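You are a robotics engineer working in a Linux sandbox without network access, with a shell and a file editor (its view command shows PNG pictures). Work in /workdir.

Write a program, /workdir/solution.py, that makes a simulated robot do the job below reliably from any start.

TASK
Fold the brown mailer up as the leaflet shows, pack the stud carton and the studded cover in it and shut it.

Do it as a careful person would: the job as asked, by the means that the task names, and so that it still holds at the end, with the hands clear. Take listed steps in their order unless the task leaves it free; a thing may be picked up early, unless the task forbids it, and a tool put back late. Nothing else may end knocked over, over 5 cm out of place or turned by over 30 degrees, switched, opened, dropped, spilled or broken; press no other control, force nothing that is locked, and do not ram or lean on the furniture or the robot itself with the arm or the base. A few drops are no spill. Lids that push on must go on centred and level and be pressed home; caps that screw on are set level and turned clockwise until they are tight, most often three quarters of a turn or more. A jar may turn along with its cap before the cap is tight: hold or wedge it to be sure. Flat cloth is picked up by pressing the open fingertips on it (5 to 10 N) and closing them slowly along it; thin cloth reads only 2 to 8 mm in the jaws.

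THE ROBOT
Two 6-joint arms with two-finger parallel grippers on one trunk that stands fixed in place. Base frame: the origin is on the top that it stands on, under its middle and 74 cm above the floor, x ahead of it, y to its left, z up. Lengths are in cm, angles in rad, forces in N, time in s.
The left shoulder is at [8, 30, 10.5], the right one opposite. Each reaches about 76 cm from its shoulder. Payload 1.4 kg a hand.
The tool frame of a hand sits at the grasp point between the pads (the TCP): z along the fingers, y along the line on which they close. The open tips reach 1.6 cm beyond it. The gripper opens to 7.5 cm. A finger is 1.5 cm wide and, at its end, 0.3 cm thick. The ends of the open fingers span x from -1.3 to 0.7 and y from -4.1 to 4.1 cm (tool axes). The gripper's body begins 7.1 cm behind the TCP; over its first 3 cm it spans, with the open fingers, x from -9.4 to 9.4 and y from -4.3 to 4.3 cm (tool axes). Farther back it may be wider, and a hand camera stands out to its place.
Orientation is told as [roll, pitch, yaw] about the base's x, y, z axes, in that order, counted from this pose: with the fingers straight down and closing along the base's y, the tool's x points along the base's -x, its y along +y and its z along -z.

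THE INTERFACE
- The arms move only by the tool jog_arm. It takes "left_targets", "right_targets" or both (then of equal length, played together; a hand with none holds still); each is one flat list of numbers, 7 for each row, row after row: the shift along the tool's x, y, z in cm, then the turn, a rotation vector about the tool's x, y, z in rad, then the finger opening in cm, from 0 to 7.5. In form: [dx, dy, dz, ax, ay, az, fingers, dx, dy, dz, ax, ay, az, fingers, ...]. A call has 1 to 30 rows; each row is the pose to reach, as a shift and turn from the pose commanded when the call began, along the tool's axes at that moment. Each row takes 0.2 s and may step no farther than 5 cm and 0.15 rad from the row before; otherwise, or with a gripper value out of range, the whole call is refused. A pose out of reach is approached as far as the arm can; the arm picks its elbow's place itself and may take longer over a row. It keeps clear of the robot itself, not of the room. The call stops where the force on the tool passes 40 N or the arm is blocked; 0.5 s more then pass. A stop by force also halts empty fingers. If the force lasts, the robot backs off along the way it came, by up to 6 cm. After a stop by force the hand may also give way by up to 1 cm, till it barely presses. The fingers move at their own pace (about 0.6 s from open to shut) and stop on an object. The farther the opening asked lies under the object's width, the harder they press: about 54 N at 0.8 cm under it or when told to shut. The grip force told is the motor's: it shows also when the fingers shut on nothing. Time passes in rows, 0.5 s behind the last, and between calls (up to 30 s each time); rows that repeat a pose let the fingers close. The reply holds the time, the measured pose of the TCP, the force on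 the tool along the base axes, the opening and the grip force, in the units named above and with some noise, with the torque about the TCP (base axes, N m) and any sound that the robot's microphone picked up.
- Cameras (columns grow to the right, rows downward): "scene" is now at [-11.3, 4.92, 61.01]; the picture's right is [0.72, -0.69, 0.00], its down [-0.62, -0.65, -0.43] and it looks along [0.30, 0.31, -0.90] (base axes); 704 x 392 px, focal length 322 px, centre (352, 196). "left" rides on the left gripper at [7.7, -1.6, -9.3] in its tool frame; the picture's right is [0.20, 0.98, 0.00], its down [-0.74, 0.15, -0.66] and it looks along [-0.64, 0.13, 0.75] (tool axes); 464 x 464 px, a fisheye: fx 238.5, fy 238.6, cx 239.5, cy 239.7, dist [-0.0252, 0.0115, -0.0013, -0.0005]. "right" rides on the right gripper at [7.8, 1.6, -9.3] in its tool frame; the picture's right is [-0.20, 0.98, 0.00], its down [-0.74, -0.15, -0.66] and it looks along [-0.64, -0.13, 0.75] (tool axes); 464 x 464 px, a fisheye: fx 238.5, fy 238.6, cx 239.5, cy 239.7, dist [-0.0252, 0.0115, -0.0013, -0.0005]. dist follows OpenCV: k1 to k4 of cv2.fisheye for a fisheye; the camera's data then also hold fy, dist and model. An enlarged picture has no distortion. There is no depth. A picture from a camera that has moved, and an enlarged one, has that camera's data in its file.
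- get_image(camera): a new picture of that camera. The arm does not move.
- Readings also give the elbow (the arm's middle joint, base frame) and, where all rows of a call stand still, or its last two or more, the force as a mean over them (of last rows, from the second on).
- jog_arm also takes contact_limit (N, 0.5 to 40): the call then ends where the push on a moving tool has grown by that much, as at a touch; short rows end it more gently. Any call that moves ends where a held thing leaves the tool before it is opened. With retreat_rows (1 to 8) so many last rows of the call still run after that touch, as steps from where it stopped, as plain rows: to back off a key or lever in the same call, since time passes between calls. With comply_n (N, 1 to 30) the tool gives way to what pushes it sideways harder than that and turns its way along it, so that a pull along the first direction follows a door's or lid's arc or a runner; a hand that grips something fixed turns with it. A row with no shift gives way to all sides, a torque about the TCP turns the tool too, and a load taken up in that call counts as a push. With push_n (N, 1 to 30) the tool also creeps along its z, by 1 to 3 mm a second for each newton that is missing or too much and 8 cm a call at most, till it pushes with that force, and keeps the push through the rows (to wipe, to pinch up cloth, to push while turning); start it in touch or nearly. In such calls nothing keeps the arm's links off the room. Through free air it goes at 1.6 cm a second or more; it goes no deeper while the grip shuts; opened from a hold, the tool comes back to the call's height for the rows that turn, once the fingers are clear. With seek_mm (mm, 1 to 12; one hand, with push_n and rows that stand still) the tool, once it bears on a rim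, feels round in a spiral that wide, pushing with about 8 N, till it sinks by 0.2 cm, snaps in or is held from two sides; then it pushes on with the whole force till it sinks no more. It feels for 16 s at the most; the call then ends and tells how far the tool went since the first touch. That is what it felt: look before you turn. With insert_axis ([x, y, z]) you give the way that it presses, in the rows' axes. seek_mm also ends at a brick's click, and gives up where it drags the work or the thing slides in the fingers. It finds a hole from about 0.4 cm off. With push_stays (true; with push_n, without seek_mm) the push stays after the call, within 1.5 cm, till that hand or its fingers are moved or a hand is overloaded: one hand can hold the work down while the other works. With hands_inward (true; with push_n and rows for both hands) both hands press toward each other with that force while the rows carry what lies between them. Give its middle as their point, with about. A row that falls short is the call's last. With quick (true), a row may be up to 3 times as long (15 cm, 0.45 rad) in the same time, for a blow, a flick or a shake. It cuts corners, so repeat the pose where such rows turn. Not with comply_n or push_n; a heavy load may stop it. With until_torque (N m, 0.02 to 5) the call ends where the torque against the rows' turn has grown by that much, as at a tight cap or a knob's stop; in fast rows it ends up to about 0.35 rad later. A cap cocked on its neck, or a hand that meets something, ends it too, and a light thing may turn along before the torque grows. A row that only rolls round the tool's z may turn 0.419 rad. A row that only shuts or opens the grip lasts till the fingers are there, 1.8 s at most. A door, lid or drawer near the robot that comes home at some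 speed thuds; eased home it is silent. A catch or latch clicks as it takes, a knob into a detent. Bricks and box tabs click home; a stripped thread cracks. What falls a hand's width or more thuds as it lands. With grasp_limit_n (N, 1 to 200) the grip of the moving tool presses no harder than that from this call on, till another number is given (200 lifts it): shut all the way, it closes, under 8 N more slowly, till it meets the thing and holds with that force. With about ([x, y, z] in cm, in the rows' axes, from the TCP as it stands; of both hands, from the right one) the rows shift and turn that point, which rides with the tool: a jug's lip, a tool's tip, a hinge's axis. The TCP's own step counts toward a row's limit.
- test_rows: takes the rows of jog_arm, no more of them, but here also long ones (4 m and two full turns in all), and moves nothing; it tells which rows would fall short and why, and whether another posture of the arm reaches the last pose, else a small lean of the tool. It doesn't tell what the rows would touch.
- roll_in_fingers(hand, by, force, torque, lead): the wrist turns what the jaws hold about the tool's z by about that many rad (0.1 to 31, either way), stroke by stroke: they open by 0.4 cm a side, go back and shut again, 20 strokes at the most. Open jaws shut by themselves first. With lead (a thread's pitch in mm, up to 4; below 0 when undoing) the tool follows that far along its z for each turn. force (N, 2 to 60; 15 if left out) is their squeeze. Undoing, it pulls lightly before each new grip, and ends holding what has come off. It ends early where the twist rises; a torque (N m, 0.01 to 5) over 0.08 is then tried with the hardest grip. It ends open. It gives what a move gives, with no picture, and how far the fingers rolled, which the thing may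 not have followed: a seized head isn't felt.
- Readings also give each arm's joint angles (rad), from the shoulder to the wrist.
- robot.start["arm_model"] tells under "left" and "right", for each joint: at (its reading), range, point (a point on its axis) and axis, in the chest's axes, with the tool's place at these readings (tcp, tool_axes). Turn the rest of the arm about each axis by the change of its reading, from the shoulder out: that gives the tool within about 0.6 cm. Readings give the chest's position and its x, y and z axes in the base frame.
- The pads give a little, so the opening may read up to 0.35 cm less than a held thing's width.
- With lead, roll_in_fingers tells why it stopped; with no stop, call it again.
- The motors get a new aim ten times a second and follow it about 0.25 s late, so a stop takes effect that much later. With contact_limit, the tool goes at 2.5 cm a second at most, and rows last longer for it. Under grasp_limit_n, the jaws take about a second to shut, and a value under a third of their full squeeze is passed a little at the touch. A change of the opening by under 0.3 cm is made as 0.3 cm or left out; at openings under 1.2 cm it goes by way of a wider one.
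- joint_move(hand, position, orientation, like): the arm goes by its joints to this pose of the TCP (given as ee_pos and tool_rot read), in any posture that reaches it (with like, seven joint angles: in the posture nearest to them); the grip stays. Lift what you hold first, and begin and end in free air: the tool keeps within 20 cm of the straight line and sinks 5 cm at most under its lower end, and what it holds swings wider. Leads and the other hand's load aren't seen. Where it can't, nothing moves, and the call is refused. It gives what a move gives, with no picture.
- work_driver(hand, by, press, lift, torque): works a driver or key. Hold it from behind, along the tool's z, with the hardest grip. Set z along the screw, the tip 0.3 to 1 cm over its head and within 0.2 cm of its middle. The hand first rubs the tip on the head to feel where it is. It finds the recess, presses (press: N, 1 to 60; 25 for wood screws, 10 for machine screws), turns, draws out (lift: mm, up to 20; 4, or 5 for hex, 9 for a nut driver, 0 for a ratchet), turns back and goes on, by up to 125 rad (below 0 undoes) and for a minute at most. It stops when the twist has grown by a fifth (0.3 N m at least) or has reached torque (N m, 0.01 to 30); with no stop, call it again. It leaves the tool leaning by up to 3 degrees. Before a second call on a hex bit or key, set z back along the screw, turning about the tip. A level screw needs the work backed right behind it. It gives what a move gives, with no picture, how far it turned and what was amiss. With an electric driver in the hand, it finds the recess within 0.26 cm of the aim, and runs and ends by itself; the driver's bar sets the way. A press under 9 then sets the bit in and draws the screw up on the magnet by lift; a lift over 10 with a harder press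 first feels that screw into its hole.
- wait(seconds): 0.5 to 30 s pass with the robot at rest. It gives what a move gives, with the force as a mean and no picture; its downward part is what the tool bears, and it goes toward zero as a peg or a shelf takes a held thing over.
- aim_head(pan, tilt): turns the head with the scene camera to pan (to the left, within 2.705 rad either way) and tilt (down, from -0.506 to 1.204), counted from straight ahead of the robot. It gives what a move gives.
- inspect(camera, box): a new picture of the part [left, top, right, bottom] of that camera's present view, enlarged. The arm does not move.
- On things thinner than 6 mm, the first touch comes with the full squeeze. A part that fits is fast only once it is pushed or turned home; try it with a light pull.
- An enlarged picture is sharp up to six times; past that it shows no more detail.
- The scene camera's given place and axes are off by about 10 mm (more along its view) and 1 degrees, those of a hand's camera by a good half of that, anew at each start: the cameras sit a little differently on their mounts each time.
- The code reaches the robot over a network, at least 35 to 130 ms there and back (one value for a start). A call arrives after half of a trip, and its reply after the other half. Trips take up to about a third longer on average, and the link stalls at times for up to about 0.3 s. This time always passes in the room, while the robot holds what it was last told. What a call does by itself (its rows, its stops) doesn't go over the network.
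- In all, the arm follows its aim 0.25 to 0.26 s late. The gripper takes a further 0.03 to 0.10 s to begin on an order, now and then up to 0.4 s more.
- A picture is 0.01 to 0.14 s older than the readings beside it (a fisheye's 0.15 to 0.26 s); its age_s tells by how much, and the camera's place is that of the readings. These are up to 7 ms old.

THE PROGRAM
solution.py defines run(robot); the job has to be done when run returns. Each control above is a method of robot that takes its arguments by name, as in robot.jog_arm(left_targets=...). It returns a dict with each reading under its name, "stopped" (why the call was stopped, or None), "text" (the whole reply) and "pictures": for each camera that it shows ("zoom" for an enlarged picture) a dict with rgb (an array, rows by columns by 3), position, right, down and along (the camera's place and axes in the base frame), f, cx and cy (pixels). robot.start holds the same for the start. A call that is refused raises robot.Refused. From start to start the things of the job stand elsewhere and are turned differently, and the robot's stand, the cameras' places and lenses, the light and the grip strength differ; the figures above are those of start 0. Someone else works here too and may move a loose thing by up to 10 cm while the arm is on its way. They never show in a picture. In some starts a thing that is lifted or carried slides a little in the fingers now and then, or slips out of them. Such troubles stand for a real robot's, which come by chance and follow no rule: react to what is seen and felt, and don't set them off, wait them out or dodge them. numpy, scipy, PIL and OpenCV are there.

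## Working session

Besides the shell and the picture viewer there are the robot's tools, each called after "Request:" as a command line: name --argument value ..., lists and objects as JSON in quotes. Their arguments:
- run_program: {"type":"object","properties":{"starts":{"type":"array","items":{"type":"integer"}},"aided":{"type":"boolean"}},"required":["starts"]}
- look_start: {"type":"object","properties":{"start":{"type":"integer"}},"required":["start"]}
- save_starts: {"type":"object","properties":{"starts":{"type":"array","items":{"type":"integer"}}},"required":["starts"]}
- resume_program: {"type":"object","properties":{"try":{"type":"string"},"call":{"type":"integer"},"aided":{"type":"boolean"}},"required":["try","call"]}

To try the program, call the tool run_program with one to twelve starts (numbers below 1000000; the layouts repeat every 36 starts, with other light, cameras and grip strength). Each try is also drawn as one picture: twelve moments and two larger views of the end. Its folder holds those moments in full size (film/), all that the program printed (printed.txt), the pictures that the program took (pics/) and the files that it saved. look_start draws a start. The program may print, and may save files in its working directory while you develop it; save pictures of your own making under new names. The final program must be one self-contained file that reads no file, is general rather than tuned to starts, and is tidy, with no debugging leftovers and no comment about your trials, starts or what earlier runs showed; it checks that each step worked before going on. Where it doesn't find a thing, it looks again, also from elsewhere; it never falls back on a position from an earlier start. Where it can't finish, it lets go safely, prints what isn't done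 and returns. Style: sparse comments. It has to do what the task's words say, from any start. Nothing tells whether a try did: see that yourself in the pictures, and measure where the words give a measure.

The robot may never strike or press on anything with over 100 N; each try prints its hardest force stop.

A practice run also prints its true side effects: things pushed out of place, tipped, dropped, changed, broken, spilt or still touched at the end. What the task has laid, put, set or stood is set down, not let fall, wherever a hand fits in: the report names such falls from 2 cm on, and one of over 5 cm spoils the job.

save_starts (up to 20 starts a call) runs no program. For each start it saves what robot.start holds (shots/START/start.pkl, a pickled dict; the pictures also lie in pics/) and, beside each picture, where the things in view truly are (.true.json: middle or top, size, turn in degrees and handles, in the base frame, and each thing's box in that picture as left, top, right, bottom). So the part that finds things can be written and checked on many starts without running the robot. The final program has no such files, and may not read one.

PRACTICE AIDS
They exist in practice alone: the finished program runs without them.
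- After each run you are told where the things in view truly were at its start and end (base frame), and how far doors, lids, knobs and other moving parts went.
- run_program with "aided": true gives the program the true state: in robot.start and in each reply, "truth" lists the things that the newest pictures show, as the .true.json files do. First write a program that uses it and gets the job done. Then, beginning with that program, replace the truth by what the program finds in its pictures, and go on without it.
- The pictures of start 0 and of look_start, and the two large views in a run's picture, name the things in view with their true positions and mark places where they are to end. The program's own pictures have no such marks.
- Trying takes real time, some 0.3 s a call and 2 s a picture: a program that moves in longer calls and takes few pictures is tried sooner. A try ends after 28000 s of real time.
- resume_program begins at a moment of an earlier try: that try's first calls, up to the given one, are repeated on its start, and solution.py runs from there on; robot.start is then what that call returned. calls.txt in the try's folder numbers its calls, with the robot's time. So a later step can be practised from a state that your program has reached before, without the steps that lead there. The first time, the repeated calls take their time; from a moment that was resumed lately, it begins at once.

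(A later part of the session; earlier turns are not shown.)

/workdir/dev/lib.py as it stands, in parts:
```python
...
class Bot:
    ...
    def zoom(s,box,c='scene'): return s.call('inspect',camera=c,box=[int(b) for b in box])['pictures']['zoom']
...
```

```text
truly, at the start (base frame, cm): brown mailer middle [24.7, -32.0, 0.2], turned 78.0 degrees; stud carton middle [16.2, 14.6, 1.0], turned 56.0 degrees; brown mailer inside top [24.3, -31.9, 0.3], turned 78.0 degrees; studded cover middle [25.3, 0.8, 0.9], turned 128.0 degrees; brown mailer front wall middle [33.7, -33.9, 0.2], turned to 0.0 degrees (shut 90.0, open 0.0); brown mailer right front ear middle [36.3, -20.9, 0.2], turned to -0.0 degrees (shut 90.0, open 0.0); brown mailer right outer wall middle [27.5, -18.4, 0.2], turned to 0.0 degrees (shut 90.0, open 0.0); brown mailer right wall top middle [28.2, -15.1, 0.2], turned to 0.0 degrees (shut 90.0, open 0.0); brown mailer left front ear middle [30.9, -46.8, 0.2], turned to -0.0 degrees (shut 90.0, open 0.0); brown mailer right inner wall middle [28.9, -11.8, 0.2], turned to 0.0 degrees (shut 90.0, open 0.0); brown mailer back wall middle [15.7, -30.1, 0.2], turned to -0.0 degrees (shut 90.0, open 0.0); brown mailer left outer wall middle [21.8, -45.6, 0.2], turned to 0.0 degrees (shut 90.0, open 0.0); brown mailer right back ear middle [18.5, -17.2, 0.2], turned to 0.0 degrees (shut 90.0, open 0.0); brown mailer left wall top middle [21.2, -48.9, 0.2], turned to 0.0 degrees (shut 90.0, open 0.0); brown mailer left inner wall middle [20.5, -52.2, 0.2], turned to 0.0 degrees (shut 90.0, open 0.0); brown mailer left back ear middle [13.1, -43.1, 0.2], turned to 0.0 degrees (shut 90.0, open 0.0)
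truly, at the end (base frame, cm): brown mailer middle [24.3, -4.8, 0.2], turned -72.0 degrees; studded cover middle [23.8, -0.8, 1.2], turned 18.0 degrees; brown mailer right wall top middle [27.5, -14.8, 6.3], turned to 81.5 degrees (shut 90.0, open 0.0); brown mailer right outer wall middle [27.6, -15.1, 3.2], turned to 89.6 degrees (shut 90.0, open 0.0); brown mailer right inner wall middle [27.4, -14.4, 3.4], turned to 97.8 degrees (shut 90.0, open 0.0); felt dauber middle [16.0, 82.0, 3.2], turned 90.0 degrees; brown mailer left wall top middle [21.1, 5.3, 6.3], turned to 79.5 degrees (shut 90.0, open 0.0); brown mailer front wall middle [18.4, -6.6, 3.2], turned to 89.2 degrees (shut 90.0, open 0.0); felt dauber middle [8.0, 82.0, 3.2], turned 90.0 degrees; brown mailer left outer wall middle [21.0, 5.6, 3.2], turned to 89.6 degrees (shut 90.0, open 0.0); brown mailer lid middle [24.4, -4.7, 6.0], turned to 91.0 degrees (shut 90.0, open 0.0); brown mailer left inner wall middle [21.2, 4.9, 3.4], turned to 99.7 degrees (shut 90.0, open 0.0); brown mailer left lid wing middle [21.4, 4.5, 3.8], turned to 90.4 degrees (shut 90.0, open 0.0)
truly, parts that move: brown mailer front wall turns from 90 (shut) to 0 (open) degrees: 0 at the start, -0.5 to 143 on the way, 89.2 at the end; brown mailer right front ear turns from 90 (shut) to 0 (open) degrees: -0 at the start, -14.4 to 148.7 on the way, 89.5 at the end; brown mailer right outer wall turns from 90 (shut) to 0 (open) degrees: 0 at the start, -0.2 to 93.6 on the way, 89.6 at the end; brown mailer right wall top turns from 90 (shut) to 0 (open) degrees: 0 at the start, 0 to 99.6 on the way, 81.5 at the end; brown mailer left front ear turns from 90 (shut) to 0 (open) degrees: -0 at the start, -14.4 to 143.2 on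 the way, 89.5 at the end; brown mailer right inner wall turns from 90 (shut) to 0 (open) degrees: 0 at the start, 0 to 105.5 on the way, 97.8 at the end; brown mailer back wall turns from 90 (shut) to 0 (open) degrees: -0 at the start, -1.2 to 137.5 on the way, 91.2 at the end; brown mailer left outer wall turns from 90 (shut) to 0 (open) degrees: 0 at the start, -0.6 to 93.9 on the way, 89.6 at the end
The mailer is folded, packed and shut.

start 2047: the program ran to its end; ended at 1099 s after 552 calls; force stops 0; side effects: none; picture: runs/106_start2047/film.png
truly, at the start (base frame, cm): brown mailer middle [21.8, 9.6, 0.2], turned 119.0 degrees; stud carton middle [10.9, 49.0, 1.0], turned -80.0 degrees; brown mailer inside top [21.4, 9.5, 0.3], turned 119.0 degrees; studded cover middle [27.2, 45.3, 0.9], turned -156.0 degrees; brown mailer left inner wall middle [31.8, -8.4, 0.2], turned to 0.0 degrees (shut 90.0, open 0.0); brown mailer left wall top middle [30.2, -5.4, 0.2], turned to 0.0 degrees (shut 90.0, open 0.0); brown mailer left outer wall middle [28.6, -2.5, 0.2], turned to 0.0 degrees (shut 90.0, open 0.0); brown mailer left back ear middle [20.3, -6.3, 0.2], turned to 0.0 degrees (shut 90.0, open 0.0); brown mailer right inner wall middle [11.7, 27.7, 0.2], turned to 0.0 degrees (shut 90.0, open 0.0); brown mailer left front ear middle [36.2, 2.5, 0.2], turned to -0.0 degrees (shut 90.0, open 0.0); brown mailer left lid wing middle [11.6, -9.7, 0.2], turned to 0.0 degrees (shut 90.0, open 0.0); brown mailer right wall top middle [13.4, 24.7, 0.2], turned to 0.0 degrees (shut 90.0, open 0.0); brown mailer right front ear middle [23.3, 25.6, 0.2], turned to -0.0 degrees (shut 90.0, open 0.0); brown mailer right outer wall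 middle [15.0, 21.8, 0.2], turned to 0.0 degrees (shut 90.0, open 0.0); brown mailer right back ear middle [7.4, 16.8, 0.2], turned to 0.0 degrees (shut 90.0, open 0.0)
truly, at the end (base frame, cm): brown mailer middle [23.8, -3.9, 0.2], turned -71.0 degrees; studded cover middle [23.1, -0.2, 1.2], turned -161.0 degrees; brown mailer right wall top middle [27.2, -13.8, 6.3], turned to 78.8 degrees (shut 90.0, open 0.0); brown mailer right outer wall middle [27.3, -14.2, 3.2], turned to 89.7 degrees (shut 90.0, open 0.0); brown mailer right inner wall middle [27.1, -13.5, 3.4], turned to 100.4 degrees (shut 90.0, open 0.0); brown mailer left wall top middle [20.3, 6.0, 6.3], turned to 79.8 degrees (shut 90.0, open 0.0); brown mailer left outer wall middle [20.2, 6.4, 3.2], turned to 89.6 degrees (shut 90.0, open 0.0); brown mailer front wall middle [17.9, -5.9, 3.2], turned to 89.2 degrees (shut 90.0, open 0.0); brown mailer lid middle [23.8, -3.9, 6.0], turned to 91.0 degrees (shut 90.0, open 0.0); brown mailer left lid wing middle [20.6, 5.2, 3.8], turned to 91.1 degrees (shut 90.0, open 0.0)
truly, parts that move: brown mailer left inner wall turns from 90 (shut) to 0 (open) degrees: 0 at the start, -0.5 to 111.2 on the way, 99.4 at the end; brown mailer left wall top turns from 90 (shut) to 0 (open) degrees: 0 at the start, -0.7 to 98.9 on the way, 79.8 at the end; brown mailer left outer wall turns from 90 (shut) to 0 (open) degrees: 0 at the start, -4.2 to 93.8 on the way, 89.6 at the end; brown mailer left back ear turns from 90 (shut) to 0 (open) degrees: 0 at the start, -21.5 to 142 on the way, 89.6 at the end; brown mailer right inner wall turns from 90 (shut) to 0 (open) degrees: 0 at the start, 0 to 110.4 on the way, 100.4 at the end; brown mailer left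 front ear turns from 90 (shut) to 0 (open) degrees: -0 at the start, -7.8 to 143.3 on the way, 89.5 at the end; brown mailer left lid wing turns from 90 (shut) to 0 (open) degrees: 0 at the start, 0 to 155 on the way, 91.1 at the end; brown mailer right wall top turns from 90 (shut) to 0 (open) degrees: 0 at the start, 0 to 98.8 on the way, 78.8 at the end
The mailer is folded, packed and shut.

start 2050: the program ran to its end; ended at 1239 s after 619 calls; force stops 0; side effects: none; picture: runs/106_start2050/film.png
truly, at the start (base frame, cm): brown mailer middle [26.1, -32.3, 0.2], turned 97.0 degrees; stud carton middle [22.3, 20.5, 1.0], turned 139.0 degrees; brown mailer inside top [25.7, -32.4, 0.3], turned 97.0 degrees; studded cover middle [9.8, -10.7, 0.9], turned -130.0 degrees; brown mailer front wall middle [35.2, -31.2, 0.2], turned to 0.0 degrees (shut 90.0, open 0.0); brown mailer right front ear middle [33.5, -18.1, 0.2], turned to -0.0 degrees (shut 90.0, open 0.0); brown mailer left front ear middle [36.7, -44.4, 0.2], turned to -0.0 degrees (shut 90.0, open 0.0); brown mailer right outer wall middle [24.4, -18.5, 0.2], turned to 0.0 degrees (shut 90.0, open 0.0); brown mailer left outer wall middle [27.8, -46.1, 0.2], turned to 0.0 degrees (shut 90.0, open 0.0); brown mailer right wall top middle [24.0, -15.1, 0.2], turned to 0.0 degrees (shut 90.0, open 0.0); brown mailer left wall top middle [28.2, -49.5, 0.2], turned to 0.0 degrees (shut 90.0, open 0.0); brown mailer back wall middle [17.0, -33.4, 0.2], turned to -0.0 degrees (shut 90.0, open 0.0); brown mailer right inner wall middle [23.6, -11.8, 0.2], turned to 0.0 degrees (shut 90.0, open 0.0); brown mailer left inner wall middle [28.6, -52.8, 0.2], turned to 0.0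 degrees (shut 90.0, open 0.0); brown mailer right back ear middle [15.5, -20.2, 0.2], turned to 0.0 degrees (shut 90.0, open 0.0); brown mailer left back ear middle [18.7, -46.5, 0.2], turned to 0.0 degrees (shut 90.0, open 0.0)
truly, at the end (base frame, cm): brown mailer middle [24.2, -4.6, 0.2], turned -71.0 degrees; studded cover middle [23.7, -0.7, 1.2], turned 19.0 degrees; brown mailer right wall top middle [27.6, -14.6, 6.3], turned to 80.4 degrees (shut 90.0, open 0.0); brown mailer right outer wall middle [27.7, -14.9, 3.2], turned to 89.6 degrees (shut 90.0, open 0.0); brown mailer right inner wall middle [27.4, -14.2, 3.4], turned to 98.9 degrees (shut 90.0, open 0.0); felt dauber middle [16.0, 82.0, 3.2], turned 90.0 degrees; brown mailer front wall middle [18.3, -6.6, 3.2], turned to 89.1 degrees (shut 90.0, open 0.0); brown mailer tuck flap middle [18.6, -6.5, 3.1], turned to 88.6 degrees (shut 90.0, open 0.0); brown mailer left wall top middle [20.9, 5.4, 6.3], turned to 80.7 degrees (shut 90.0, open 0.0); brown mailer lid middle [24.2, -4.6, 6.0], turned to 91.0 degrees (shut 90.0, open 0.0); brown mailer left outer wall middle [20.7, 5.7, 3.2], turned to 89.6 degrees (shut 90.0, open 0.0); brown mailer left inner wall middle [21.0, 5.0, 3.4], turned to 98.5 degrees (shut 90.0, open 0.0); brown mailer left lid wing middle [21.1, 4.6, 3.8], turned to 89.9 degrees (shut 90.0, open 0.0); brown mailer back wall middle [30.0, -2.6, 3.2], turned to 91.2 degrees (shut 90.0, open 0.0)
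truly, parts that move: brown mailer front wall turns from 90 (shut) to 0 (open) degrees: 0 at the start, 0 to 142.4 on the way, 89.1 at the end; brown mailer right front ear turns from 90 (shut) to 0 (open) degrees: -0 at the start, -13.1 to 146.8 on the way, 89.5 at the end; brown mailer left front ear turns from 90 (shut) to 0 (open) degrees: -0 at the start, -13.1 to 147 on the way, 89.5 at the end; brown mailer right outer wall turns from 90 (shut) to 0 (open) degrees: 0 at the start, -0.2 to 93.6 on the way, 89.6 at the end; brown mailer left outer wall turns from 90 (shut) to 0 (open) degrees: 0 at the start, -2.4 to 93.7 on the way, 89.6 at the end; brown mailer right wall top turns from 90 (shut) to 0 (open) degrees: 0 at the start, 0 to 99.3 on the way, 80.4 at the end; brown mailer left wall top turns from 90 (shut) to 0 (open) degrees: 0 at the start, 0 to 99.5 on the way, 80.7 at the end; brown mailer back wall turns from 90 (shut) to 0 (open) degrees: -0 at the start, -0.5 to 136.2 on the way, 91.2 at the end
The mailer is folded, packed and shut.
```

```bash
cd /workdir && ls runs/106_start2017/pics | tail -n 50 | tr '\n' ' '; ls runs/106_start2017/film; python - <<'E'
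import glob,cv2
for f in sorted(glob.glob('runs/106_start2017/pics/*zoom*.png'))[-24:]: print(f.split('/')[-1],cv2.imread(f).shape,end='; ')
E
```

```text
544_scene.json 544_scene.png 545_zoom.json 545_zoom.png 548_left.json 548_left.png 562_scene.json 562_scene.png 563_zoom.json 563_zoom.png 565_scene.json 565_scene.png 566_zoom.json 566_zoom.png 567_zoom.json 567_zoom.png 569_zoom.json 569_zoom.png 572_zoom.json 572_zoom.png 584_zoom.json 584_zoom.png 586_zoom.json 586_zoom.png 598_zoom.json 598_zoom.png 600_zoom.json 600_zoom.png 611_zoom.json 611_zoom.png 614_zoom.json 614_zoom.png 616_zoom.json 616_zoom.png 619_zoom.json 619_zoom.png 629_zoom.json 629_zoom.png 632_zoom.json 632_zoom.png 635_zoom.json 635_zoom.png 638_zoom.json 638_zoom.png 660_zoom.json 660_zoom.png 662_zoom.json 662_zoom.png 668_zoom.json 668_zoom.png 00_0s.png
01_43s.png
02_105s.png
03_155s.png
04_280s.png
05_437s.png
06_613s.png
07_757s.png
08_886s.png
09_932s.png
10_1134s.png
11_1208s.png
530_zoom.png (392, 704, 3); 533_zoom.png (392, 704, 3); 542_zoom.png (392, 704, 3); 545_zoom.png (392, 704, 3); 563_zoom.png (392, 704, 3); 566_zoom.png (392, 704, 3); 567_zoom.png (392, 704, 3); 569_zoom.png (392, 704, 3); 572_zoom.png (392, 704, 3); 584_zoom.png (392, 704, 3); 586_zoom.png (392, 704, 3); 598_zoom.png (392, 704, 3); 600_zoom.png (392, 704, 3); 611_zoom.png (392, 704, 3); 614_zoom.png (392, 704, 3); 616_zoom.png (392, 704, 3); 619_zoom.png (392, 704, 3); 629_zoom.png (392, 704, 3); 632_zoom.png (392, 704, 3); 635_zoom.png (392, 704, 3); 638_zoom.png (392, 704, 3); 660_zoom.png (392, 704, 3); 662_zoom.png (392, 704, 3); 668_zoom.png (392, 704, 3); 
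```

```bash
cd /workdir && cat > dev/sheet.py <<'E'
import glob,cv2,sys,numpy as np
tiles=[]
for d in sorted(glob.glob(f'/workdir/runs/{sys.argv[1]}_*')):
    z=sorted(glob.glob(d+'/pics/*zoom.png')); s=sorted(glob.glob(d+'/pics/*scene.png'))[-1]
    after=[f for f in z if f>s]
    pair=[cv2.imread(f)[66:326,222:482] for f in (after[min(1,len(after)-1)],z[-1])]
    t=np.hstack(pair); cv2.putText(t,d.split('start')[-1],(4,20),0,.7,(0,255,255),2); tiles.append(t)
while len(tiles)%3: tiles.append(0*tiles[0])
cv2.imwrite(f'/workdir/dev/sheet{sys.argv[1]}.png',np.vstack([np.hstack(tiles[i:i+3]) for i in range(0,len(tiles),3)]))
E
python dev/sheet.py 106; python dev/sheet.py 103
```

```text
(no output)
```

View /workdir/dev/sheet106.png

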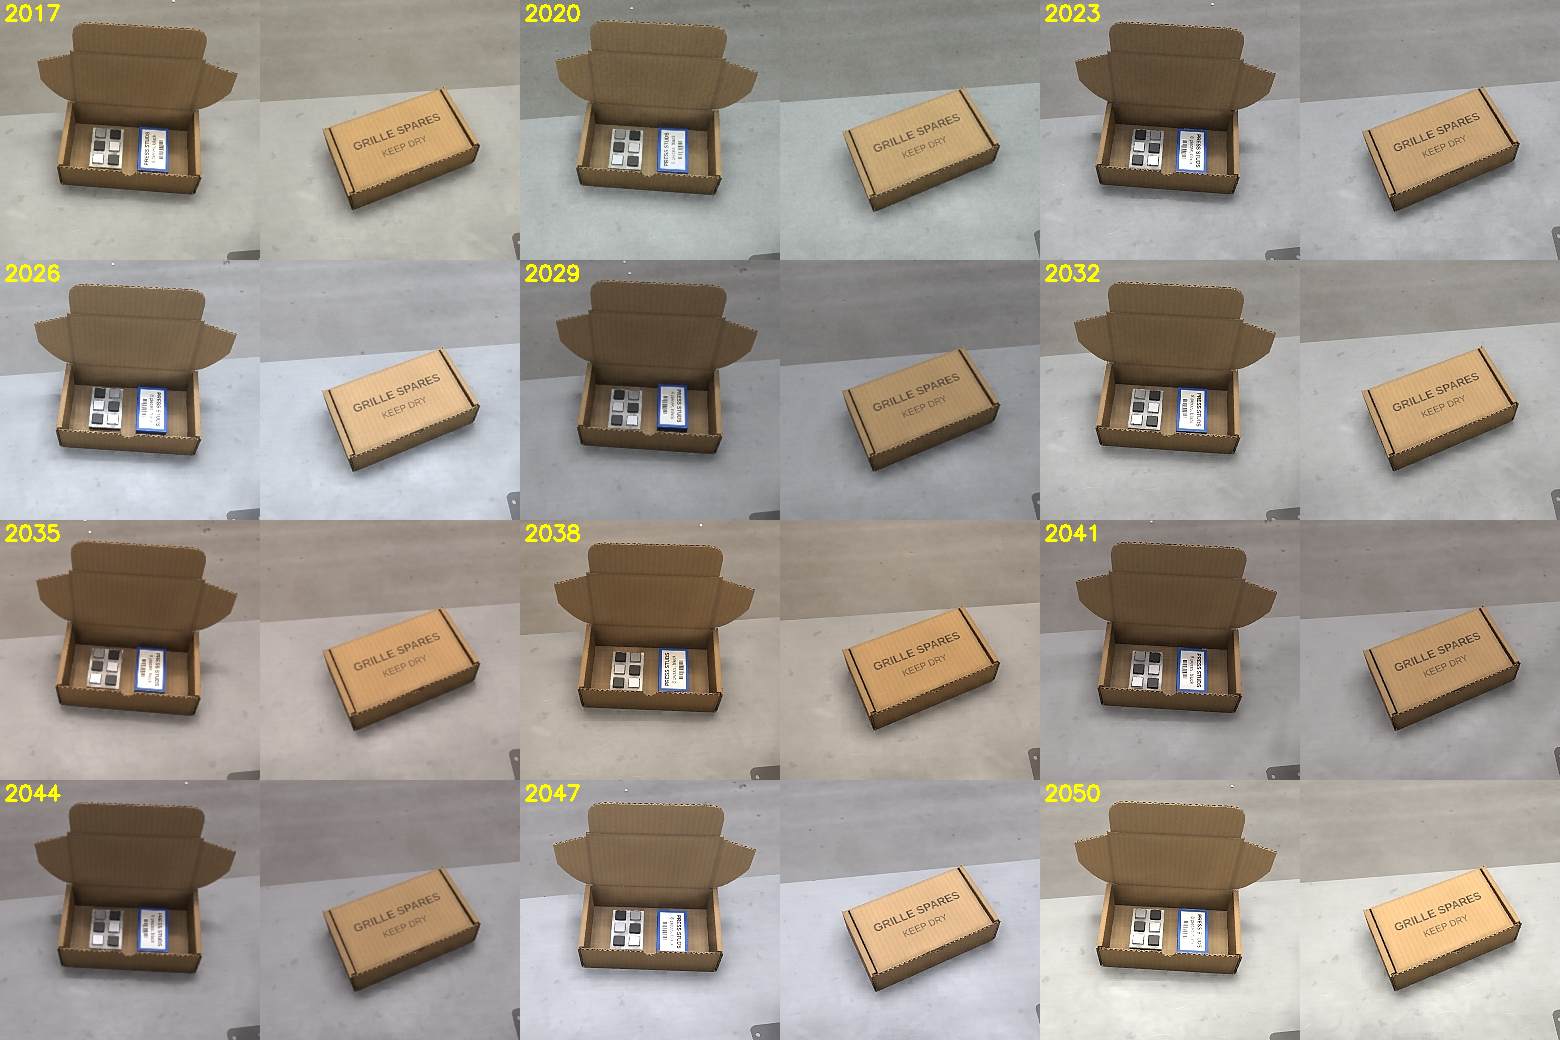

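View /workdir/dev/sheet103.png

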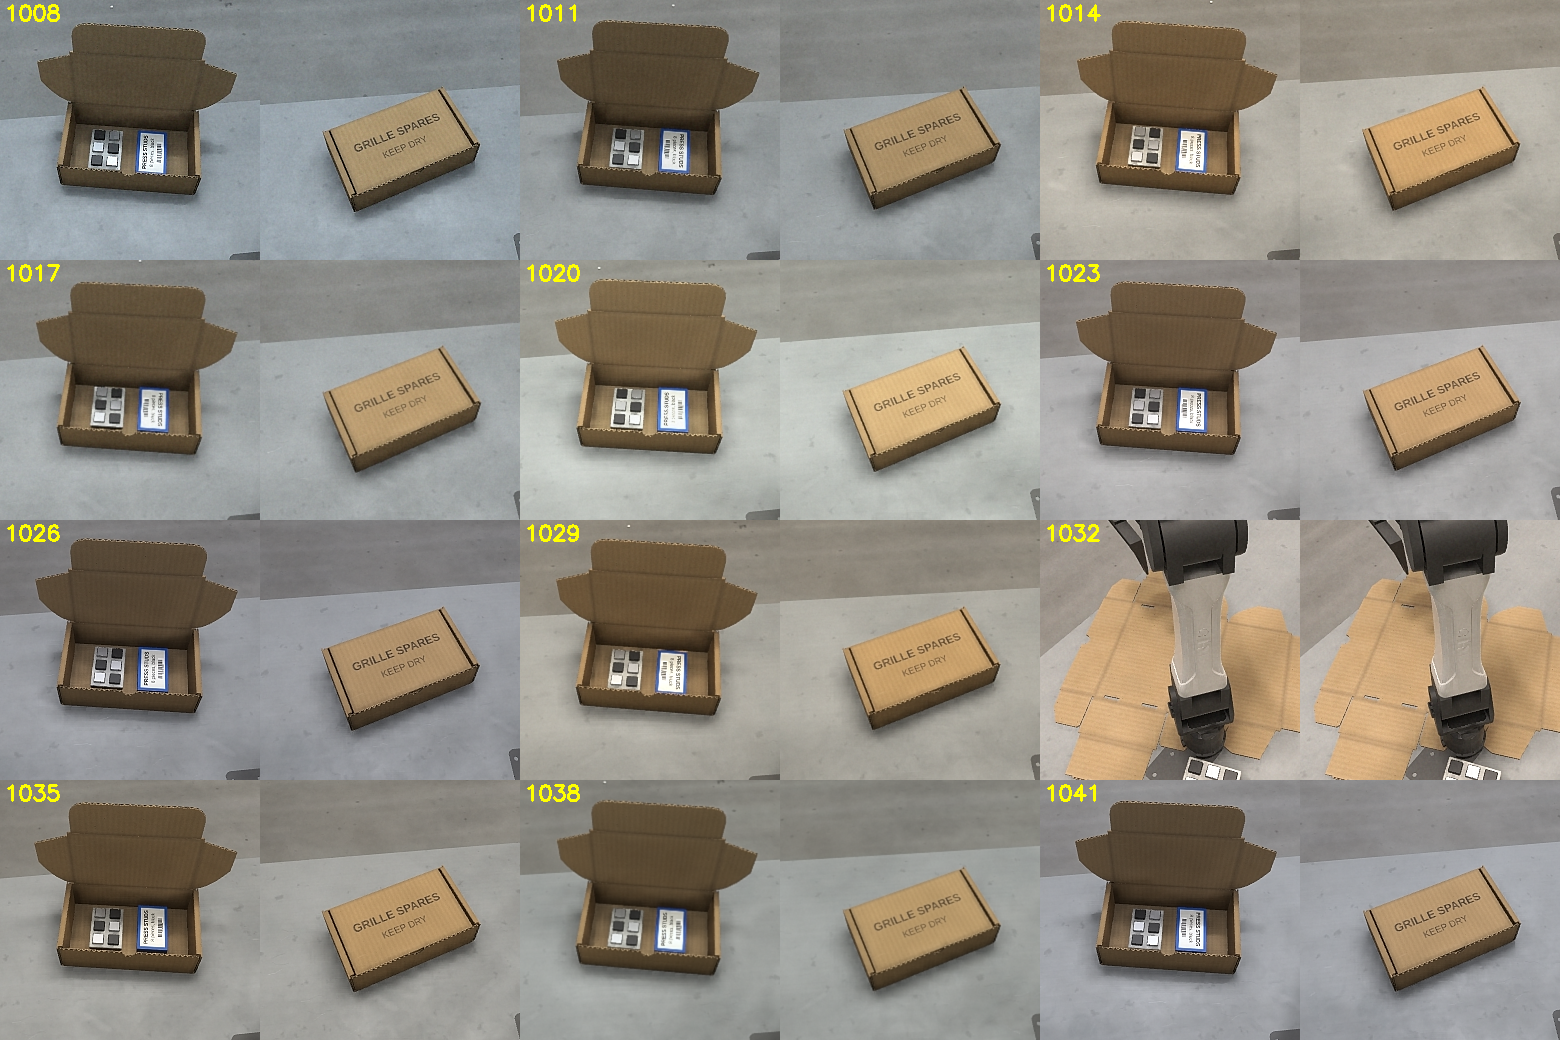

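Request:
run_program --starts '[3026,3029,3032,3035,3038,3041,3044,3047,3050,3053,3056,3059]'

```text
start 3026: the program ran to its end; ended at 1204 s after 586 calls; force stops 0; side effects: none; picture: runs/107_start3026/film.png
truly, at the start (base frame, cm): brown mailer middle [25.8, -18.5, 0.2], turned 121.0 degrees; stud carton middle [21.8, 22.0, 1.0], turned -54.0 degrees; brown mailer inside top [25.4, -18.7, 0.3], turned 121.0 degrees; studded cover middle [27.5, 9.0, 0.9], turned -57.0 degrees; brown mailer left front ear middle [40.4, -25.1, 0.2], turned to -0.0 degrees (shut 90.0, open 0.0); brown mailer left wall top middle [34.7, -33.3, 0.2], turned to 0.0 degrees (shut 90.0, open 0.0); brown mailer left outer wall middle [32.9, -30.4, 0.2], turned to 0.0 degrees (shut 90.0, open 0.0); brown mailer left inner wall middle [36.4, -36.1, 0.2], turned to 0.0 degrees (shut 90.0, open 0.0); brown mailer left back ear middle [24.8, -34.5, 0.2], turned to 0.0 degrees (shut 90.0, open 0.0); brown mailer front wall middle [33.6, -13.7, 0.2], turned to 0.0 degrees (shut 90.0, open 0.0); brown mailer back wall middle [17.9, -23.2, 0.2], turned to -0.0 degrees (shut 90.0, open 0.0); brown mailer left lid wing middle [16.2, -38.2, 0.2], turned to 0.0 degrees (shut 90.0, open 0.0); brown mailer lid middle [10.1, -27.9, 0.2], turned to -0.0 degrees (shut 90.0, open 0.0); brown mailer right front ear middle [26.7, -2.5, 0.2], turned to -0.0 degrees (shut 90.0, open 0.0); brown mailer right outer wall middle [18.6, -6.6, 0.2], turned to 0.0 degrees (shut 90.0, open 0.0); brown mailer right back ear middle [11.2, -11.8, 0.2], turned to 0.0 degrees (shut 90.0, open 0.0)
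truly, at the end (base frame, cm): brown mailer middle [24.5, -3.8, 0.2], turned -71.0 degrees; studded cover middle [23.4, -0.1, 1.2], turned -161.0 degrees; brown mailer right wall top middle [27.9, -13.8, 6.3], turned to 80.2 degrees (shut 90.0, open 0.0); brown mailer right outer wall middle [28.0, -14.1, 3.2], turned to 89.6 degrees (shut 90.0, open 0.0); brown mailer right inner wall middle [27.8, -13.5, 3.4], turned to 99.0 degrees (shut 90.0, open 0.0); brown mailer left wall top middle [21.2, 6.1, 6.3], turned to 81.3 degrees (shut 90.0, open 0.0); felt dauber middle [21.0, 87.0, 3.2], turned 90.0 degrees; brown mailer left outer wall middle [21.1, 6.4, 3.2], turned to 89.6 degrees (shut 90.0, open 0.0); brown mailer front wall middle [18.7, -5.8, 3.2], turned to 89.1 degrees (shut 90.0, open 0.0); brown mailer left inner wall middle [21.3, 5.8, 3.4], turned to 97.9 degrees (shut 90.0, open 0.0); brown mailer lid middle [24.6, -3.8, 6.0], turned to 91.0 degrees (shut 90.0, open 0.0); brown mailer left lid wing middle [21.4, 5.3, 3.8], turned to 89.7 degrees (shut 90.0, open 0.0); felt dauber middle [13.0, 87.0, 3.2], turned 90.0 degrees
truly, parts that move: brown mailer left front ear turns from 90 (shut) to 0 (open) degrees: -0 at the start, -13.8 to 141.6 on the way, 89.5 at the end; brown mailer left wall top turns from 90 (shut) to 0 (open) degrees: 0 at the start, 0 to 99.6 on the way, 81.3 at the end; brown mailer left outer wall turns from 90 (shut) to 0 (open) degrees: 0 at the start, -0.6 to 93.9 on the way, 89.6 at the end; brown mailer left inner wall turns from 90 (shut) to 0 (open) degrees: 0 at the start, 0 to 102.1 on the way, 97.9 at the end; brown mailer left back ear turns from 90 (shut) to 0 (open) degrees: 0 at the start, -24.1 to 140.1 on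 the way, 89.5 at the end; brown mailer front wall turns from 90 (shut) to 0 (open) degrees: 0 at the start, -0.2 to 142.8 on the way, 89.1 at the end; brown mailer back wall turns from 90 (shut) to 0 (open) degrees: -0 at the start, -1.1 to 138 on the way, 91.2 at the end; brown mailer left lid wing turns from 90 (shut) to 0 (open) degrees: 0 at the start, 0 to 152.4 on the way, 89.7 at the end
The mailer is folded, packed and shut.

start 3029: the program ran to its end; ended at 1210 s after 603 calls; force stops 0; side effects: none; picture: runs/107_start3029/film.png
truly, at the start (base frame, cm): brown mailer middle [26.8, -17.3, 0.2], turned 60.0 degrees; stud carton middle [22.3, 13.2, 1.0], turned -66.0 degrees; brown mailer inside top [26.5, -17.1, 0.3], turned 60.0 degrees; studded cover middle [34.4, 15.8, 0.9], turned -45.0 degrees; brown mailer front wall middle [34.7, -21.9, 0.2], turned to 0.0 degrees (shut 90.0, open 0.0); brown mailer left front ear middle [28.0, -33.3, 0.2], turned to -0.0 degrees (shut 90.0, open 0.0); brown mailer right front ear middle [41.3, -10.4, 0.2], turned to -0.0 degrees (shut 90.0, open 0.0); brown mailer left outer wall middle [19.8, -29.3, 0.2], turned to 0.0 degrees (shut 90.0, open 0.0); brown mailer left wall top middle [18.1, -32.2, 0.2], turned to 0.0 degrees (shut 90.0, open 0.0); brown mailer left inner wall middle [16.4, -35.1, 0.2], turned to 0.0 degrees (shut 90.0, open 0.0); brown mailer right outer wall middle [33.8, -5.3, 0.2], turned to 0.0 degrees (shut 90.0, open 0.0); brown mailer back wall middle [18.9, -12.6, 0.2], turned to -0.0 degrees (shut 90.0, open 0.0); brown mailer right wall top middle [35.5, -2.4, 0.2], turned to 0.0 degrees (shut 90.0, open 0.0); brown mailer left back ear middle [12.3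, -24.1, 0.2], turned to 0.0 degrees (shut 90.0, open 0.0); brown mailer right inner wall middle [37.2, 0.5, 0.2], turned to 0.0 degrees (shut 90.0, open 0.0); brown mailer right back ear middle [25.7, -1.3, 0.2], turned to 0.0 degrees (shut 90.0, open 0.0)
truly, at the end (base frame, cm): brown mailer middle [24.7, -3.8, 0.2], turned -71.0 degrees; studded cover middle [24.0, 0.2, 1.2], turned 19.0 degrees; brown mailer right wall top middle [28.1, -13.8, 6.3], turned to 81.0 degrees (shut 90.0, open 0.0); brown mailer right outer wall middle [28.2, -14.1, 3.2], turned to 89.6 degrees (shut 90.0, open 0.0); brown mailer right inner wall middle [28.0, -13.4, 3.4], turned to 98.2 degrees (shut 90.0, open 0.0); brown mailer left wall top middle [21.3, 6.1, 6.3], turned to 79.5 degrees (shut 90.0, open 0.0); brown mailer left outer wall middle [21.2, 6.4, 3.2], turned to 89.6 degrees (shut 90.0, open 0.0); felt dauber middle [21.0, 87.0, 3.2], turned 90.0 degrees; brown mailer front wall middle [18.9, -5.8, 3.2], turned to 89.1 degrees (shut 90.0, open 0.0); brown mailer left inner wall middle [21.4, 5.8, 3.4], turned to 99.7 degrees (shut 90.0, open 0.0); brown mailer left lid wing middle [21.6, 5.3, 3.8], turned to 91.2 degrees (shut 90.0, open 0.0); brown mailer lid middle [24.7, -3.8, 6.0], turned to 91.0 degrees (shut 90.0, open 0.0)
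truly, parts that move: brown mailer front wall turns from 90 (shut) to 0 (open) degrees: 0 at the start, 0 to 141.2 on the way, 89.1 at the end; brown mailer left front ear turns from 90 (shut) to 0 (open) degrees: -0 at the start, -10.5 to 145.8 on the way, 89.5 at the end; brown mailer right front ear turns from 90 (shut) to 0 (open) degrees: -0 at the start, -10.5 to 139.1 on the way, 89.5 at the end; brown mailer left outer wall turns from 90 (shut) to 0 (open) degrees: 0 at the start, -0.5 to 93.9 on the way, 89.6 at the end; brown mailer left wall top turns from 90 (shut) to 0 (open) degrees: 0 at the start, -0.1 to 99.4 on the way, 79.5 at the end; brown mailer left inner wall turns from 90 (shut) to 0 (open) degrees: 0 at the start, 0 to 108.5 on the way, 99.7 at the end; brown mailer right outer wall turns from 90 (shut) to 0 (open) degrees: 0 at the start, -0.2 to 93.2 on the way, 89.6 at the end; brown mailer back wall turns from 90 (shut) to 0 (open) degrees: -0 at the start, -0.8 to 138.2 on the way, 91.2 at the end
The mailer is folded, packed and shut.

start 3032: the program ran to its end; ended at 1179 s after 582 calls; force stops 0; side effects: none; picture: runs/107_start3032/film.png
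truly, at the start (base frame, cm): brown mailer middle [26.9, 20.3, 0.2], turned 83.0 degrees; stud carton middle [5.1, 57.8, 1.0], turned 126.0 degrees; brown mailer inside top [26.5, 20.4, 0.3], turned 83.0 degrees; studded cover middle [9.7, 46.7, 0.9], turned -170.0 degrees; brown mailer right front ear middle [37.5, 32.3, 0.2], turned to -0.0 degrees (shut 90.0, open 0.0); brown mailer front wall middle [36.0, 19.2, 0.2], turned to 0.0 degrees (shut 90.0, open 0.0); brown mailer right outer wall middle [28.6, 34.1, 0.2], turned to 0.0 degrees (shut 90.0, open 0.0); brown mailer right wall top middle [29.0, 37.5, 0.2], turned to 0.0 degrees (shut 90.0, open 0.0); brown mailer right inner wall middle [29.4, 40.8, 0.2], turned to 0.0 degrees (shut 90.0, open 0.0); brown mailer right back ear middle [19.5, 34.6, 0.2], turned to 0.0 degrees (shut 90.0, open 0.0); brown mailer back wall middle [17.8, 21.4, 0.2], turned to -0.0 degrees (shut 90.0, open 0.0); brown mailer left front ear middle [34.3, 6.1, 0.2], turned to -0.0 degrees (shut 90.0, open 0.0); brown mailer left outer wall middle [25.2, 6.5, 0.2], turned to 0.0 degrees (shut 90.0, open 0.0); brown mailer left wall top middle [24.8, 3.2, 0.2], turned to 0.0 degrees (shut 90.0, open 0.0); brown mailer left back ear middle [16.3, 8.3, 0.2], turned to 0.0 degrees (shut 90.0, open 0.0); brown mailer lid middle [8.8, 22.5, 0.2], turned to -0.0 degrees (shut 90.0, open 0.0)
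truly, at the end (base frame, cm): brown mailer middle [24.4, -4.6, 0.2], turned -72.0 degrees; studded cover middle [23.6, -0.6, 1.2], turned 19.0 degrees; brown mailer right wall top middle [27.7, -14.6, 6.3], turned to 83.1 degrees (shut 90.0, open 0.0); brown mailer right outer wall middle [27.8, -14.9, 3.2], turned to 89.6 degrees (shut 90.0, open 0.0); brown mailer right inner wall middle [27.6, -14.3, 3.3], turned to 96.2 degrees (shut 90.0, open 0.0); brown mailer left wall top middle [21.1, 5.4, 6.3], turned to 81.7 degrees (shut 90.0, open 0.0); brown mailer front wall middle [18.5, -6.6, 3.2], turned to 89.1 degrees (shut 90.0, open 0.0); brown mailer left outer wall middle [21.0, 5.7, 3.2], turned to 89.6 degrees (shut 90.0, open 0.0); brown mailer lid middle [24.4, -4.6, 6.0], turned to 91.0 degrees (shut 90.0, open 0.0); brown mailer left inner wall middle [21.3, 5.0, 3.4], turned to 97.6 degrees (shut 90.0, open 0.0); brown mailer left lid wing middle [21.4, 4.6, 3.8], turned to 89.0 degrees (shut 90.0, open 0.0)
truly, parts that move: brown mailer right front ear turns from 90 (shut) to 0 (open) degrees: -0 at the start, -13.1 to 148.3 on the way, 89.5 at the end; brown mailer front wall turns from 90 (shut) to 0 (open) degrees: 0 at the start, -0.3 to 142.4 on the way, 89.1 at the end; brown mailer right outer wall turns from 90 (shut) to 0 (open) degrees: 0 at the start, -0.2 to 93.9 on the way, 89.6 at the end; brown mailer right wall top turns from 90 (shut) to 0 (open) degrees: 0 at the start, 0 to 99.4 on the way, 83.1 at the end; brown mailer right inner wall turns from 90 (shut) to 0 (open) degrees: 0 at the start, 0 to 110.8 on the way, 96.2 at the end; brown mailer right back ear turns from 90 (shut) to 0 (open) degrees: 0 at the start, -1.1 to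 146.5 on the way, 89.6 at the end; brown mailer back wall turns from 90 (shut) to 0 (open) degrees: -0 at the start, -0.8 to 137 on the way, 91.2 at the end; brown mailer left front ear turns from 90 (shut) to 0 (open) degrees: -0 at the start, -13.1 to 149.2 on the way, 89.5 at the end
The mailer is folded, packed and shut.

start 3035: the program ran to its end; ended at 473 s after 269 calls; force stops 1, the hardest at 40 N; side effects: spares box on the floor; picture: runs/107_start3035/film.png
truly, at the start (base frame, cm): brown mailer middle [21.0, -22.4, 0.2], turned 105.0 degrees; stud carton middle [29.8, 4.1, 1.0], turned -123.0 degrees; brown mailer inside top [20.6, -22.5, 0.3], turned 105.0 degrees; studded cover middle [14.4, 15.2, 0.9], turned 114.0 degrees; brown mailer left front ear middle [33.1, -32.9, 0.2], turned to -0.0 degrees (shut 90.0, open 0.0); brown mailer front wall middle [29.9, -20.1, 0.2], turned to 0.0 degrees (shut 90.0, open 0.0); brown mailer left outer wall middle [24.5, -35.8, 0.2], turned to 0.0 degrees (shut 90.0, open 0.0); brown mailer left wall top middle [25.4, -39.1, 0.2], turned to 0.0 degrees (shut 90.0, open 0.0); brown mailer left inner wall middle [26.2, -42.3, 0.2], turned to 0.0 degrees (shut 90.0, open 0.0); brown mailer left back ear middle [15.6, -37.5, 0.2], turned to 0.0 degrees (shut 90.0, open 0.0); brown mailer right front ear middle [26.4, -7.3, 0.2], turned to -0.0 degrees (shut 90.0, open 0.0); brown mailer back wall middle [12.1, -24.7, 0.2], turned to -0.0 degrees (shut 90.0, open 0.0); brown mailer right outer wall middle [17.5, -8.9, 0.2], turned to 0.0 degrees (shut 90.0, open 0.0); brown mailer right wall top middle [16.6, -5.7, 0.2], turned to 0.0 degrees (shut 90.0, open 0.0); brown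 mailer left lid wing middle [6.3, -38.6, 0.2], turned to 0.0 degrees (shut 90.0, open 0.0); brown mailer right back ear middle [8.9, -11.9, 0.2], turned to 0.0 degrees (shut 90.0, open 0.0)
truly, at the end (base frame, cm): brown mailer middle [80.4, 7.4, -73.3], turned -120.0 degrees; stud carton middle [22.1, 32.1, 1.0], turned 75.0 degrees; brown mailer inside top [80.1, 7.6, -73.5], turned -120.0 degrees; studded cover middle [28.9, 37.9, 0.9], turned -44.0 degrees
truly, parts that move: brown mailer left front ear turns from 90 (shut) to 0 (open) degrees: -0 at the start, -0.1 to 0.1 on the way, 0 at the end; brown mailer front wall turns from 90 (shut) to 0 (open) degrees: 0 at the start, -0.2 to 31.3 on the way, 14.9 at the end; brown mailer left outer wall turns from 90 (shut) to 0 (open) degrees: 0 at the start, -2.5 to 0.3 on the way, -0.5 at the end; brown mailer left wall top turns from 90 (shut) to 0 (open) degrees: 0 at the start, -1.4 to 0.2 on the way, 0.2 at the end; brown mailer left inner wall turns from 90 (shut) to 0 (open) degrees: 0 at the start, 0 to 0.2 on the way, 0.2 at the end; brown mailer left back ear turns from 90 (shut) to 0 (open) degrees: 0 at the start, 0 to 0.1 on the way, 0.1 at the end; brown mailer right front ear turns from 90 (shut) to 0 (open) degrees: -0 at the start, -0 to 0.7 on the way, 0.7 at the end; brown mailer back wall turns from 90 (shut) to 0 (open) degrees: -0 at the start, -0.8 to 3.9 on the way, -0.1 at the end
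Not done: raising the front wall and all that follows (the mailer is out of sight).

start 3038: the program ran to its end; ended at 1225 s after 615 calls; force stops 0; side effects: none; picture: runs/107_start3038/film.png
truly, at the start (base frame, cm): brown mailer middle [33.7, -28.2, 0.2], turned 125.0 degrees; stud carton middle [18.8, 11.1, 1.0], turned -136.0 degrees; brown mailer inside top [33.4, -28.4, 0.3], turned 125.0 degrees; studded cover middle [27.8, -2.2, 0.9], turned -30.0 degrees; brown mailer front wall middle [41.2, -22.9, 0.2], turned to 0.0 degrees (shut 90.0, open 0.0); brown mailer left front ear middle [48.7, -33.8, 0.2], turned to -0.0 degrees (shut 90.0, open 0.0); brown mailer left outer wall middle [41.7, -39.6, 0.2], turned to 0.0 degrees (shut 90.0, open 0.0); brown mailer left wall top middle [43.6, -42.3, 0.2], turned to 0.0 degrees (shut 90.0, open 0.0); brown mailer back wall middle [26.2, -33.5, 0.2], turned to -0.0 degrees (shut 90.0, open 0.0); brown mailer left back ear middle [33.9, -44.2, 0.2], turned to 0.0 degrees (shut 90.0, open 0.0); brown mailer left inner wall middle [45.5, -45.1, 0.2], turned to 0.0 degrees (shut 90.0, open 0.0); brown mailer right front ear middle [33.6, -12.1, 0.2], turned to -0.0 degrees (shut 90.0, open 0.0); brown mailer right outer wall middle [25.8, -16.8, 0.2], turned to 0.0 degrees (shut 90.0, open 0.0); brown mailer right back ear middle [18.7, -22.5, 0.2], turned to 0.0 degrees (shut 90.0, open 0.0); brown mailer right wall top middle [23.8, -14.0, 0.2], turned to 0.0 degrees (shut 90.0, open 0.0); brown mailer lid middle [18.8, -38.6, 0.2], turned to -0.0 degrees (shut 90.0, open 0.0)
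truly, at the end (base frame, cm): brown mailer middle [24.0, -4.5, 0.2], turned -71.0 degrees; studded cover middle [23.5, -0.6, 1.2], turned -162.0 degrees; brown mailer right wall top middle [27.3, -14.4, 6.3], turned to 78.9 degrees (shut 90.0, open 0.0); brown mailer right outer wall middle [27.4, -14.7, 3.2], turned to 89.7 degrees (shut 90.0, open 0.0); brown mailer right inner wall middle [27.2, -14.1, 3.4], turned to 100.3 degrees (shut 90.0, open 0.0); felt dauber middle [18.0, 82.0, 3.2], turned 90.0 degrees; brown mailer left wall top middle [20.6, 5.5, 6.3], turned to 80.3 degrees (shut 90.0, open 0.0); brown mailer left outer wall middle [20.5, 5.8, 3.2], turned to 89.6 degrees (shut 90.0, open 0.0); brown mailer front wall middle [18.1, -6.4, 3.2], turned to 89.2 degrees (shut 90.0, open 0.0); brown mailer left inner wall middle [20.7, 5.2, 3.4], turned to 98.9 degrees (shut 90.0, open 0.0); brown mailer lid middle [24.0, -4.5, 6.0], turned to 91.0 degrees (shut 90.0, open 0.0); brown mailer left lid wing middle [20.9, 4.7, 3.8], turned to 91.1 degrees (shut 90.0, open 0.0); leaflet middle [-13.9, -28.5, 13.3], turned 89.0 degrees
truly, parts that move: brown mailer front wall turns from 90 (shut) to 0 (open) degrees: 0 at the start, 0 to 142.3 on the way, 89.2 at the end; brown mailer left front ear turns from 90 (shut) to 0 (open) degrees: -0 at the start, -12.8 to 145.5 on the way, 89.5 at the end; brown mailer left outer wall turns from 90 (shut) to 0 (open) degrees: 0 at the start, -0.5 to 93.6 on the way, 89.6 at the end; brown mailer left wall top turns from 90 (shut) to 0 (open) degrees: 0 at the start, 0 to 99.7 on the way, 80.3 at the end; brown mailer back wall turns from 90 (shut) to 0 (open) degrees: -0 at the start, -1.1 to 137.6 on the way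, 91.2 at the end; brown mailer left back ear turns from 90 (shut) to 0 (open) degrees: 0 at the start, -21.5 to 139.4 on the way, 89.5 at the end; brown mailer left inner wall turns from 90 (shut) to 0 (open) degrees: 0 at the start, 0 to 111.1 on the way, 98.9 at the end; brown mailer right front ear turns from 90 (shut) to 0 (open) degrees: -0 at the start, -12.8 to 149.4 on the way, 89.6 at the end
The mailer is folded, packed and shut.

start 3041: the program ran to its end; ended at 1248 s after 615 calls; force stops 0; side effects: none; picture: runs/107_start3041/film.png
truly, at the start (base frame, cm): brown mailer middle [34.4, -29.3, 0.2], turned 98.0 degrees; stud carton middle [31.1, 11.6, 1.0], turned -49.0 degrees; brown mailer inside top [34.0, -29.3, 0.3], turned 98.0 degrees; studded cover middle [26.9, 24.1, 0.9], turned 31.0 degrees; brown mailer front wall middle [43.5, -28.0, 0.2], turned to 0.0 degrees (shut 90.0, open 0.0); brown mailer left front ear middle [45.2, -41.1, 0.2], turned to -0.0 degrees (shut 90.0, open 0.0); brown mailer left outer wall middle [36.3, -43.1, 0.2], turned to 0.0 degrees (shut 90.0, open 0.0); brown mailer back wall middle [25.2, -30.6, 0.2], turned to -0.0 degrees (shut 90.0, open 0.0); brown mailer right front ear middle [41.5, -14.9, 0.2], turned to -0.0 degrees (shut 90.0, open 0.0); brown mailer right outer wall middle [32.5, -15.5, 0.2], turned to 0.0 degrees (shut 90.0, open 0.0); brown mailer left wall top middle [36.7, -46.4, 0.2], turned to 0.0 degrees (shut 90.0, open 0.0); brown mailer left back ear middle [27.2, -43.6, 0.2], turned to 0.0 degrees (shut 90.0, open 0.0); brown mailer right wall top middle [32.0, -12.2, 0.2], turned to 0.0 degrees (shut 90.0, open 0.0); brown mailer right back ear middle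 [23.6, -17.4, 0.2], turned to 0.0 degrees (shut 90.0, open 0.0); brown mailer left inner wall middle [37.2, -49.7, 0.2], turned to 0.0 degrees (shut 90.0, open 0.0); brown mailer right inner wall middle [31.5, -8.9, 0.2], turned to 0.0 degrees (shut 90.0, open 0.0)
truly, at the end (base frame, cm): brown mailer middle [24.3, -4.5, 0.2], turned -72.0 degrees; studded cover middle [23.7, -0.2, 1.2], turned 19.0 degrees; brown mailer right wall top middle [27.5, -14.5, 6.3], turned to 81.1 degrees (shut 90.0, open 0.0); brown mailer right outer wall middle [27.6, -14.8, 3.2], turned to 89.6 degrees (shut 90.0, open 0.0); brown mailer right inner wall middle [27.4, -14.1, 3.4], turned to 98.1 degrees (shut 90.0, open 0.0); brown mailer right lid wing middle [27.3, -13.6, 3.8], turned to 92.0 degrees (shut 90.0, open 0.0); leaflet middle [-14.3, -40.2, 13.3], turned 93.0 degrees; brown mailer left wall top middle [21.0, 5.5, 6.3], turned to 81.0 degrees (shut 90.0, open 0.0); brown mailer left outer wall middle [20.9, 5.8, 3.2], turned to 89.6 degrees (shut 90.0, open 0.0); brown mailer front wall middle [18.4, -6.4, 3.2], turned to 89.1 degrees (shut 90.0, open 0.0); brown mailer tuck flap middle [18.7, -6.3, 3.1], turned to 88.6 degrees (shut 90.0, open 0.0); brown mailer left inner wall middle [21.1, 5.1, 3.4], turned to 98.3 degrees (shut 90.0, open 0.0); brown mailer lid middle [24.3, -4.5, 6.0], turned to 91.0 degrees (shut 90.0, open 0.0); brown mailer left lid wing middle [21.2, 4.7, 3.8], turned to 89.3 degrees (shut 90.0, open 0.0)
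truly, parts that move: brown mailer front wall turns from 90 (shut) to 0 (open) degrees: 0 at the start, 0 to 140.7 on the way, 89.1 at the end; brown mailer left front ear turns from 90 (shut) to 0 (open) degrees: -0 at the start, -9.4 to 146.3 on the way, 89.5 at the end; brown mailer left outer wall turns from 90 (shut) to 0 (open) degrees: 0 at the start, -0.4 to 93.4 on the way, 89.6 at the end; brown mailer back wall turns from 90 (shut) to 0 (open) degrees: -0 at the start, -0.7 to 137.8 on the way, 91.2 at the end; brown mailer right front ear turns from 90 (shut) to 0 (open) degrees: -0 at the start, -9.4 to 148.9 on the way, 89.5 at the end; brown mailer right outer wall turns from 90 (shut) to 0 (open) degrees: 0 at the start, -0.3 to 94.1 on the way, 89.6 at the end; brown mailer left wall top turns from 90 (shut) to 0 (open) degrees: 0 at the start, -0.1 to 98.8 on the way, 81 at the end; brown mailer left back ear turns from 90 (shut) to 0 (open) degrees: 0 at the start, -20.8 to 143.8 on the way, 89.6 at the end
The mailer is folded, packed and shut.

start 3044: the program ran to its end; ended at 1198 s after 583 calls; force stops 0; side effects: none; picture: runs/107_start3044/film.png
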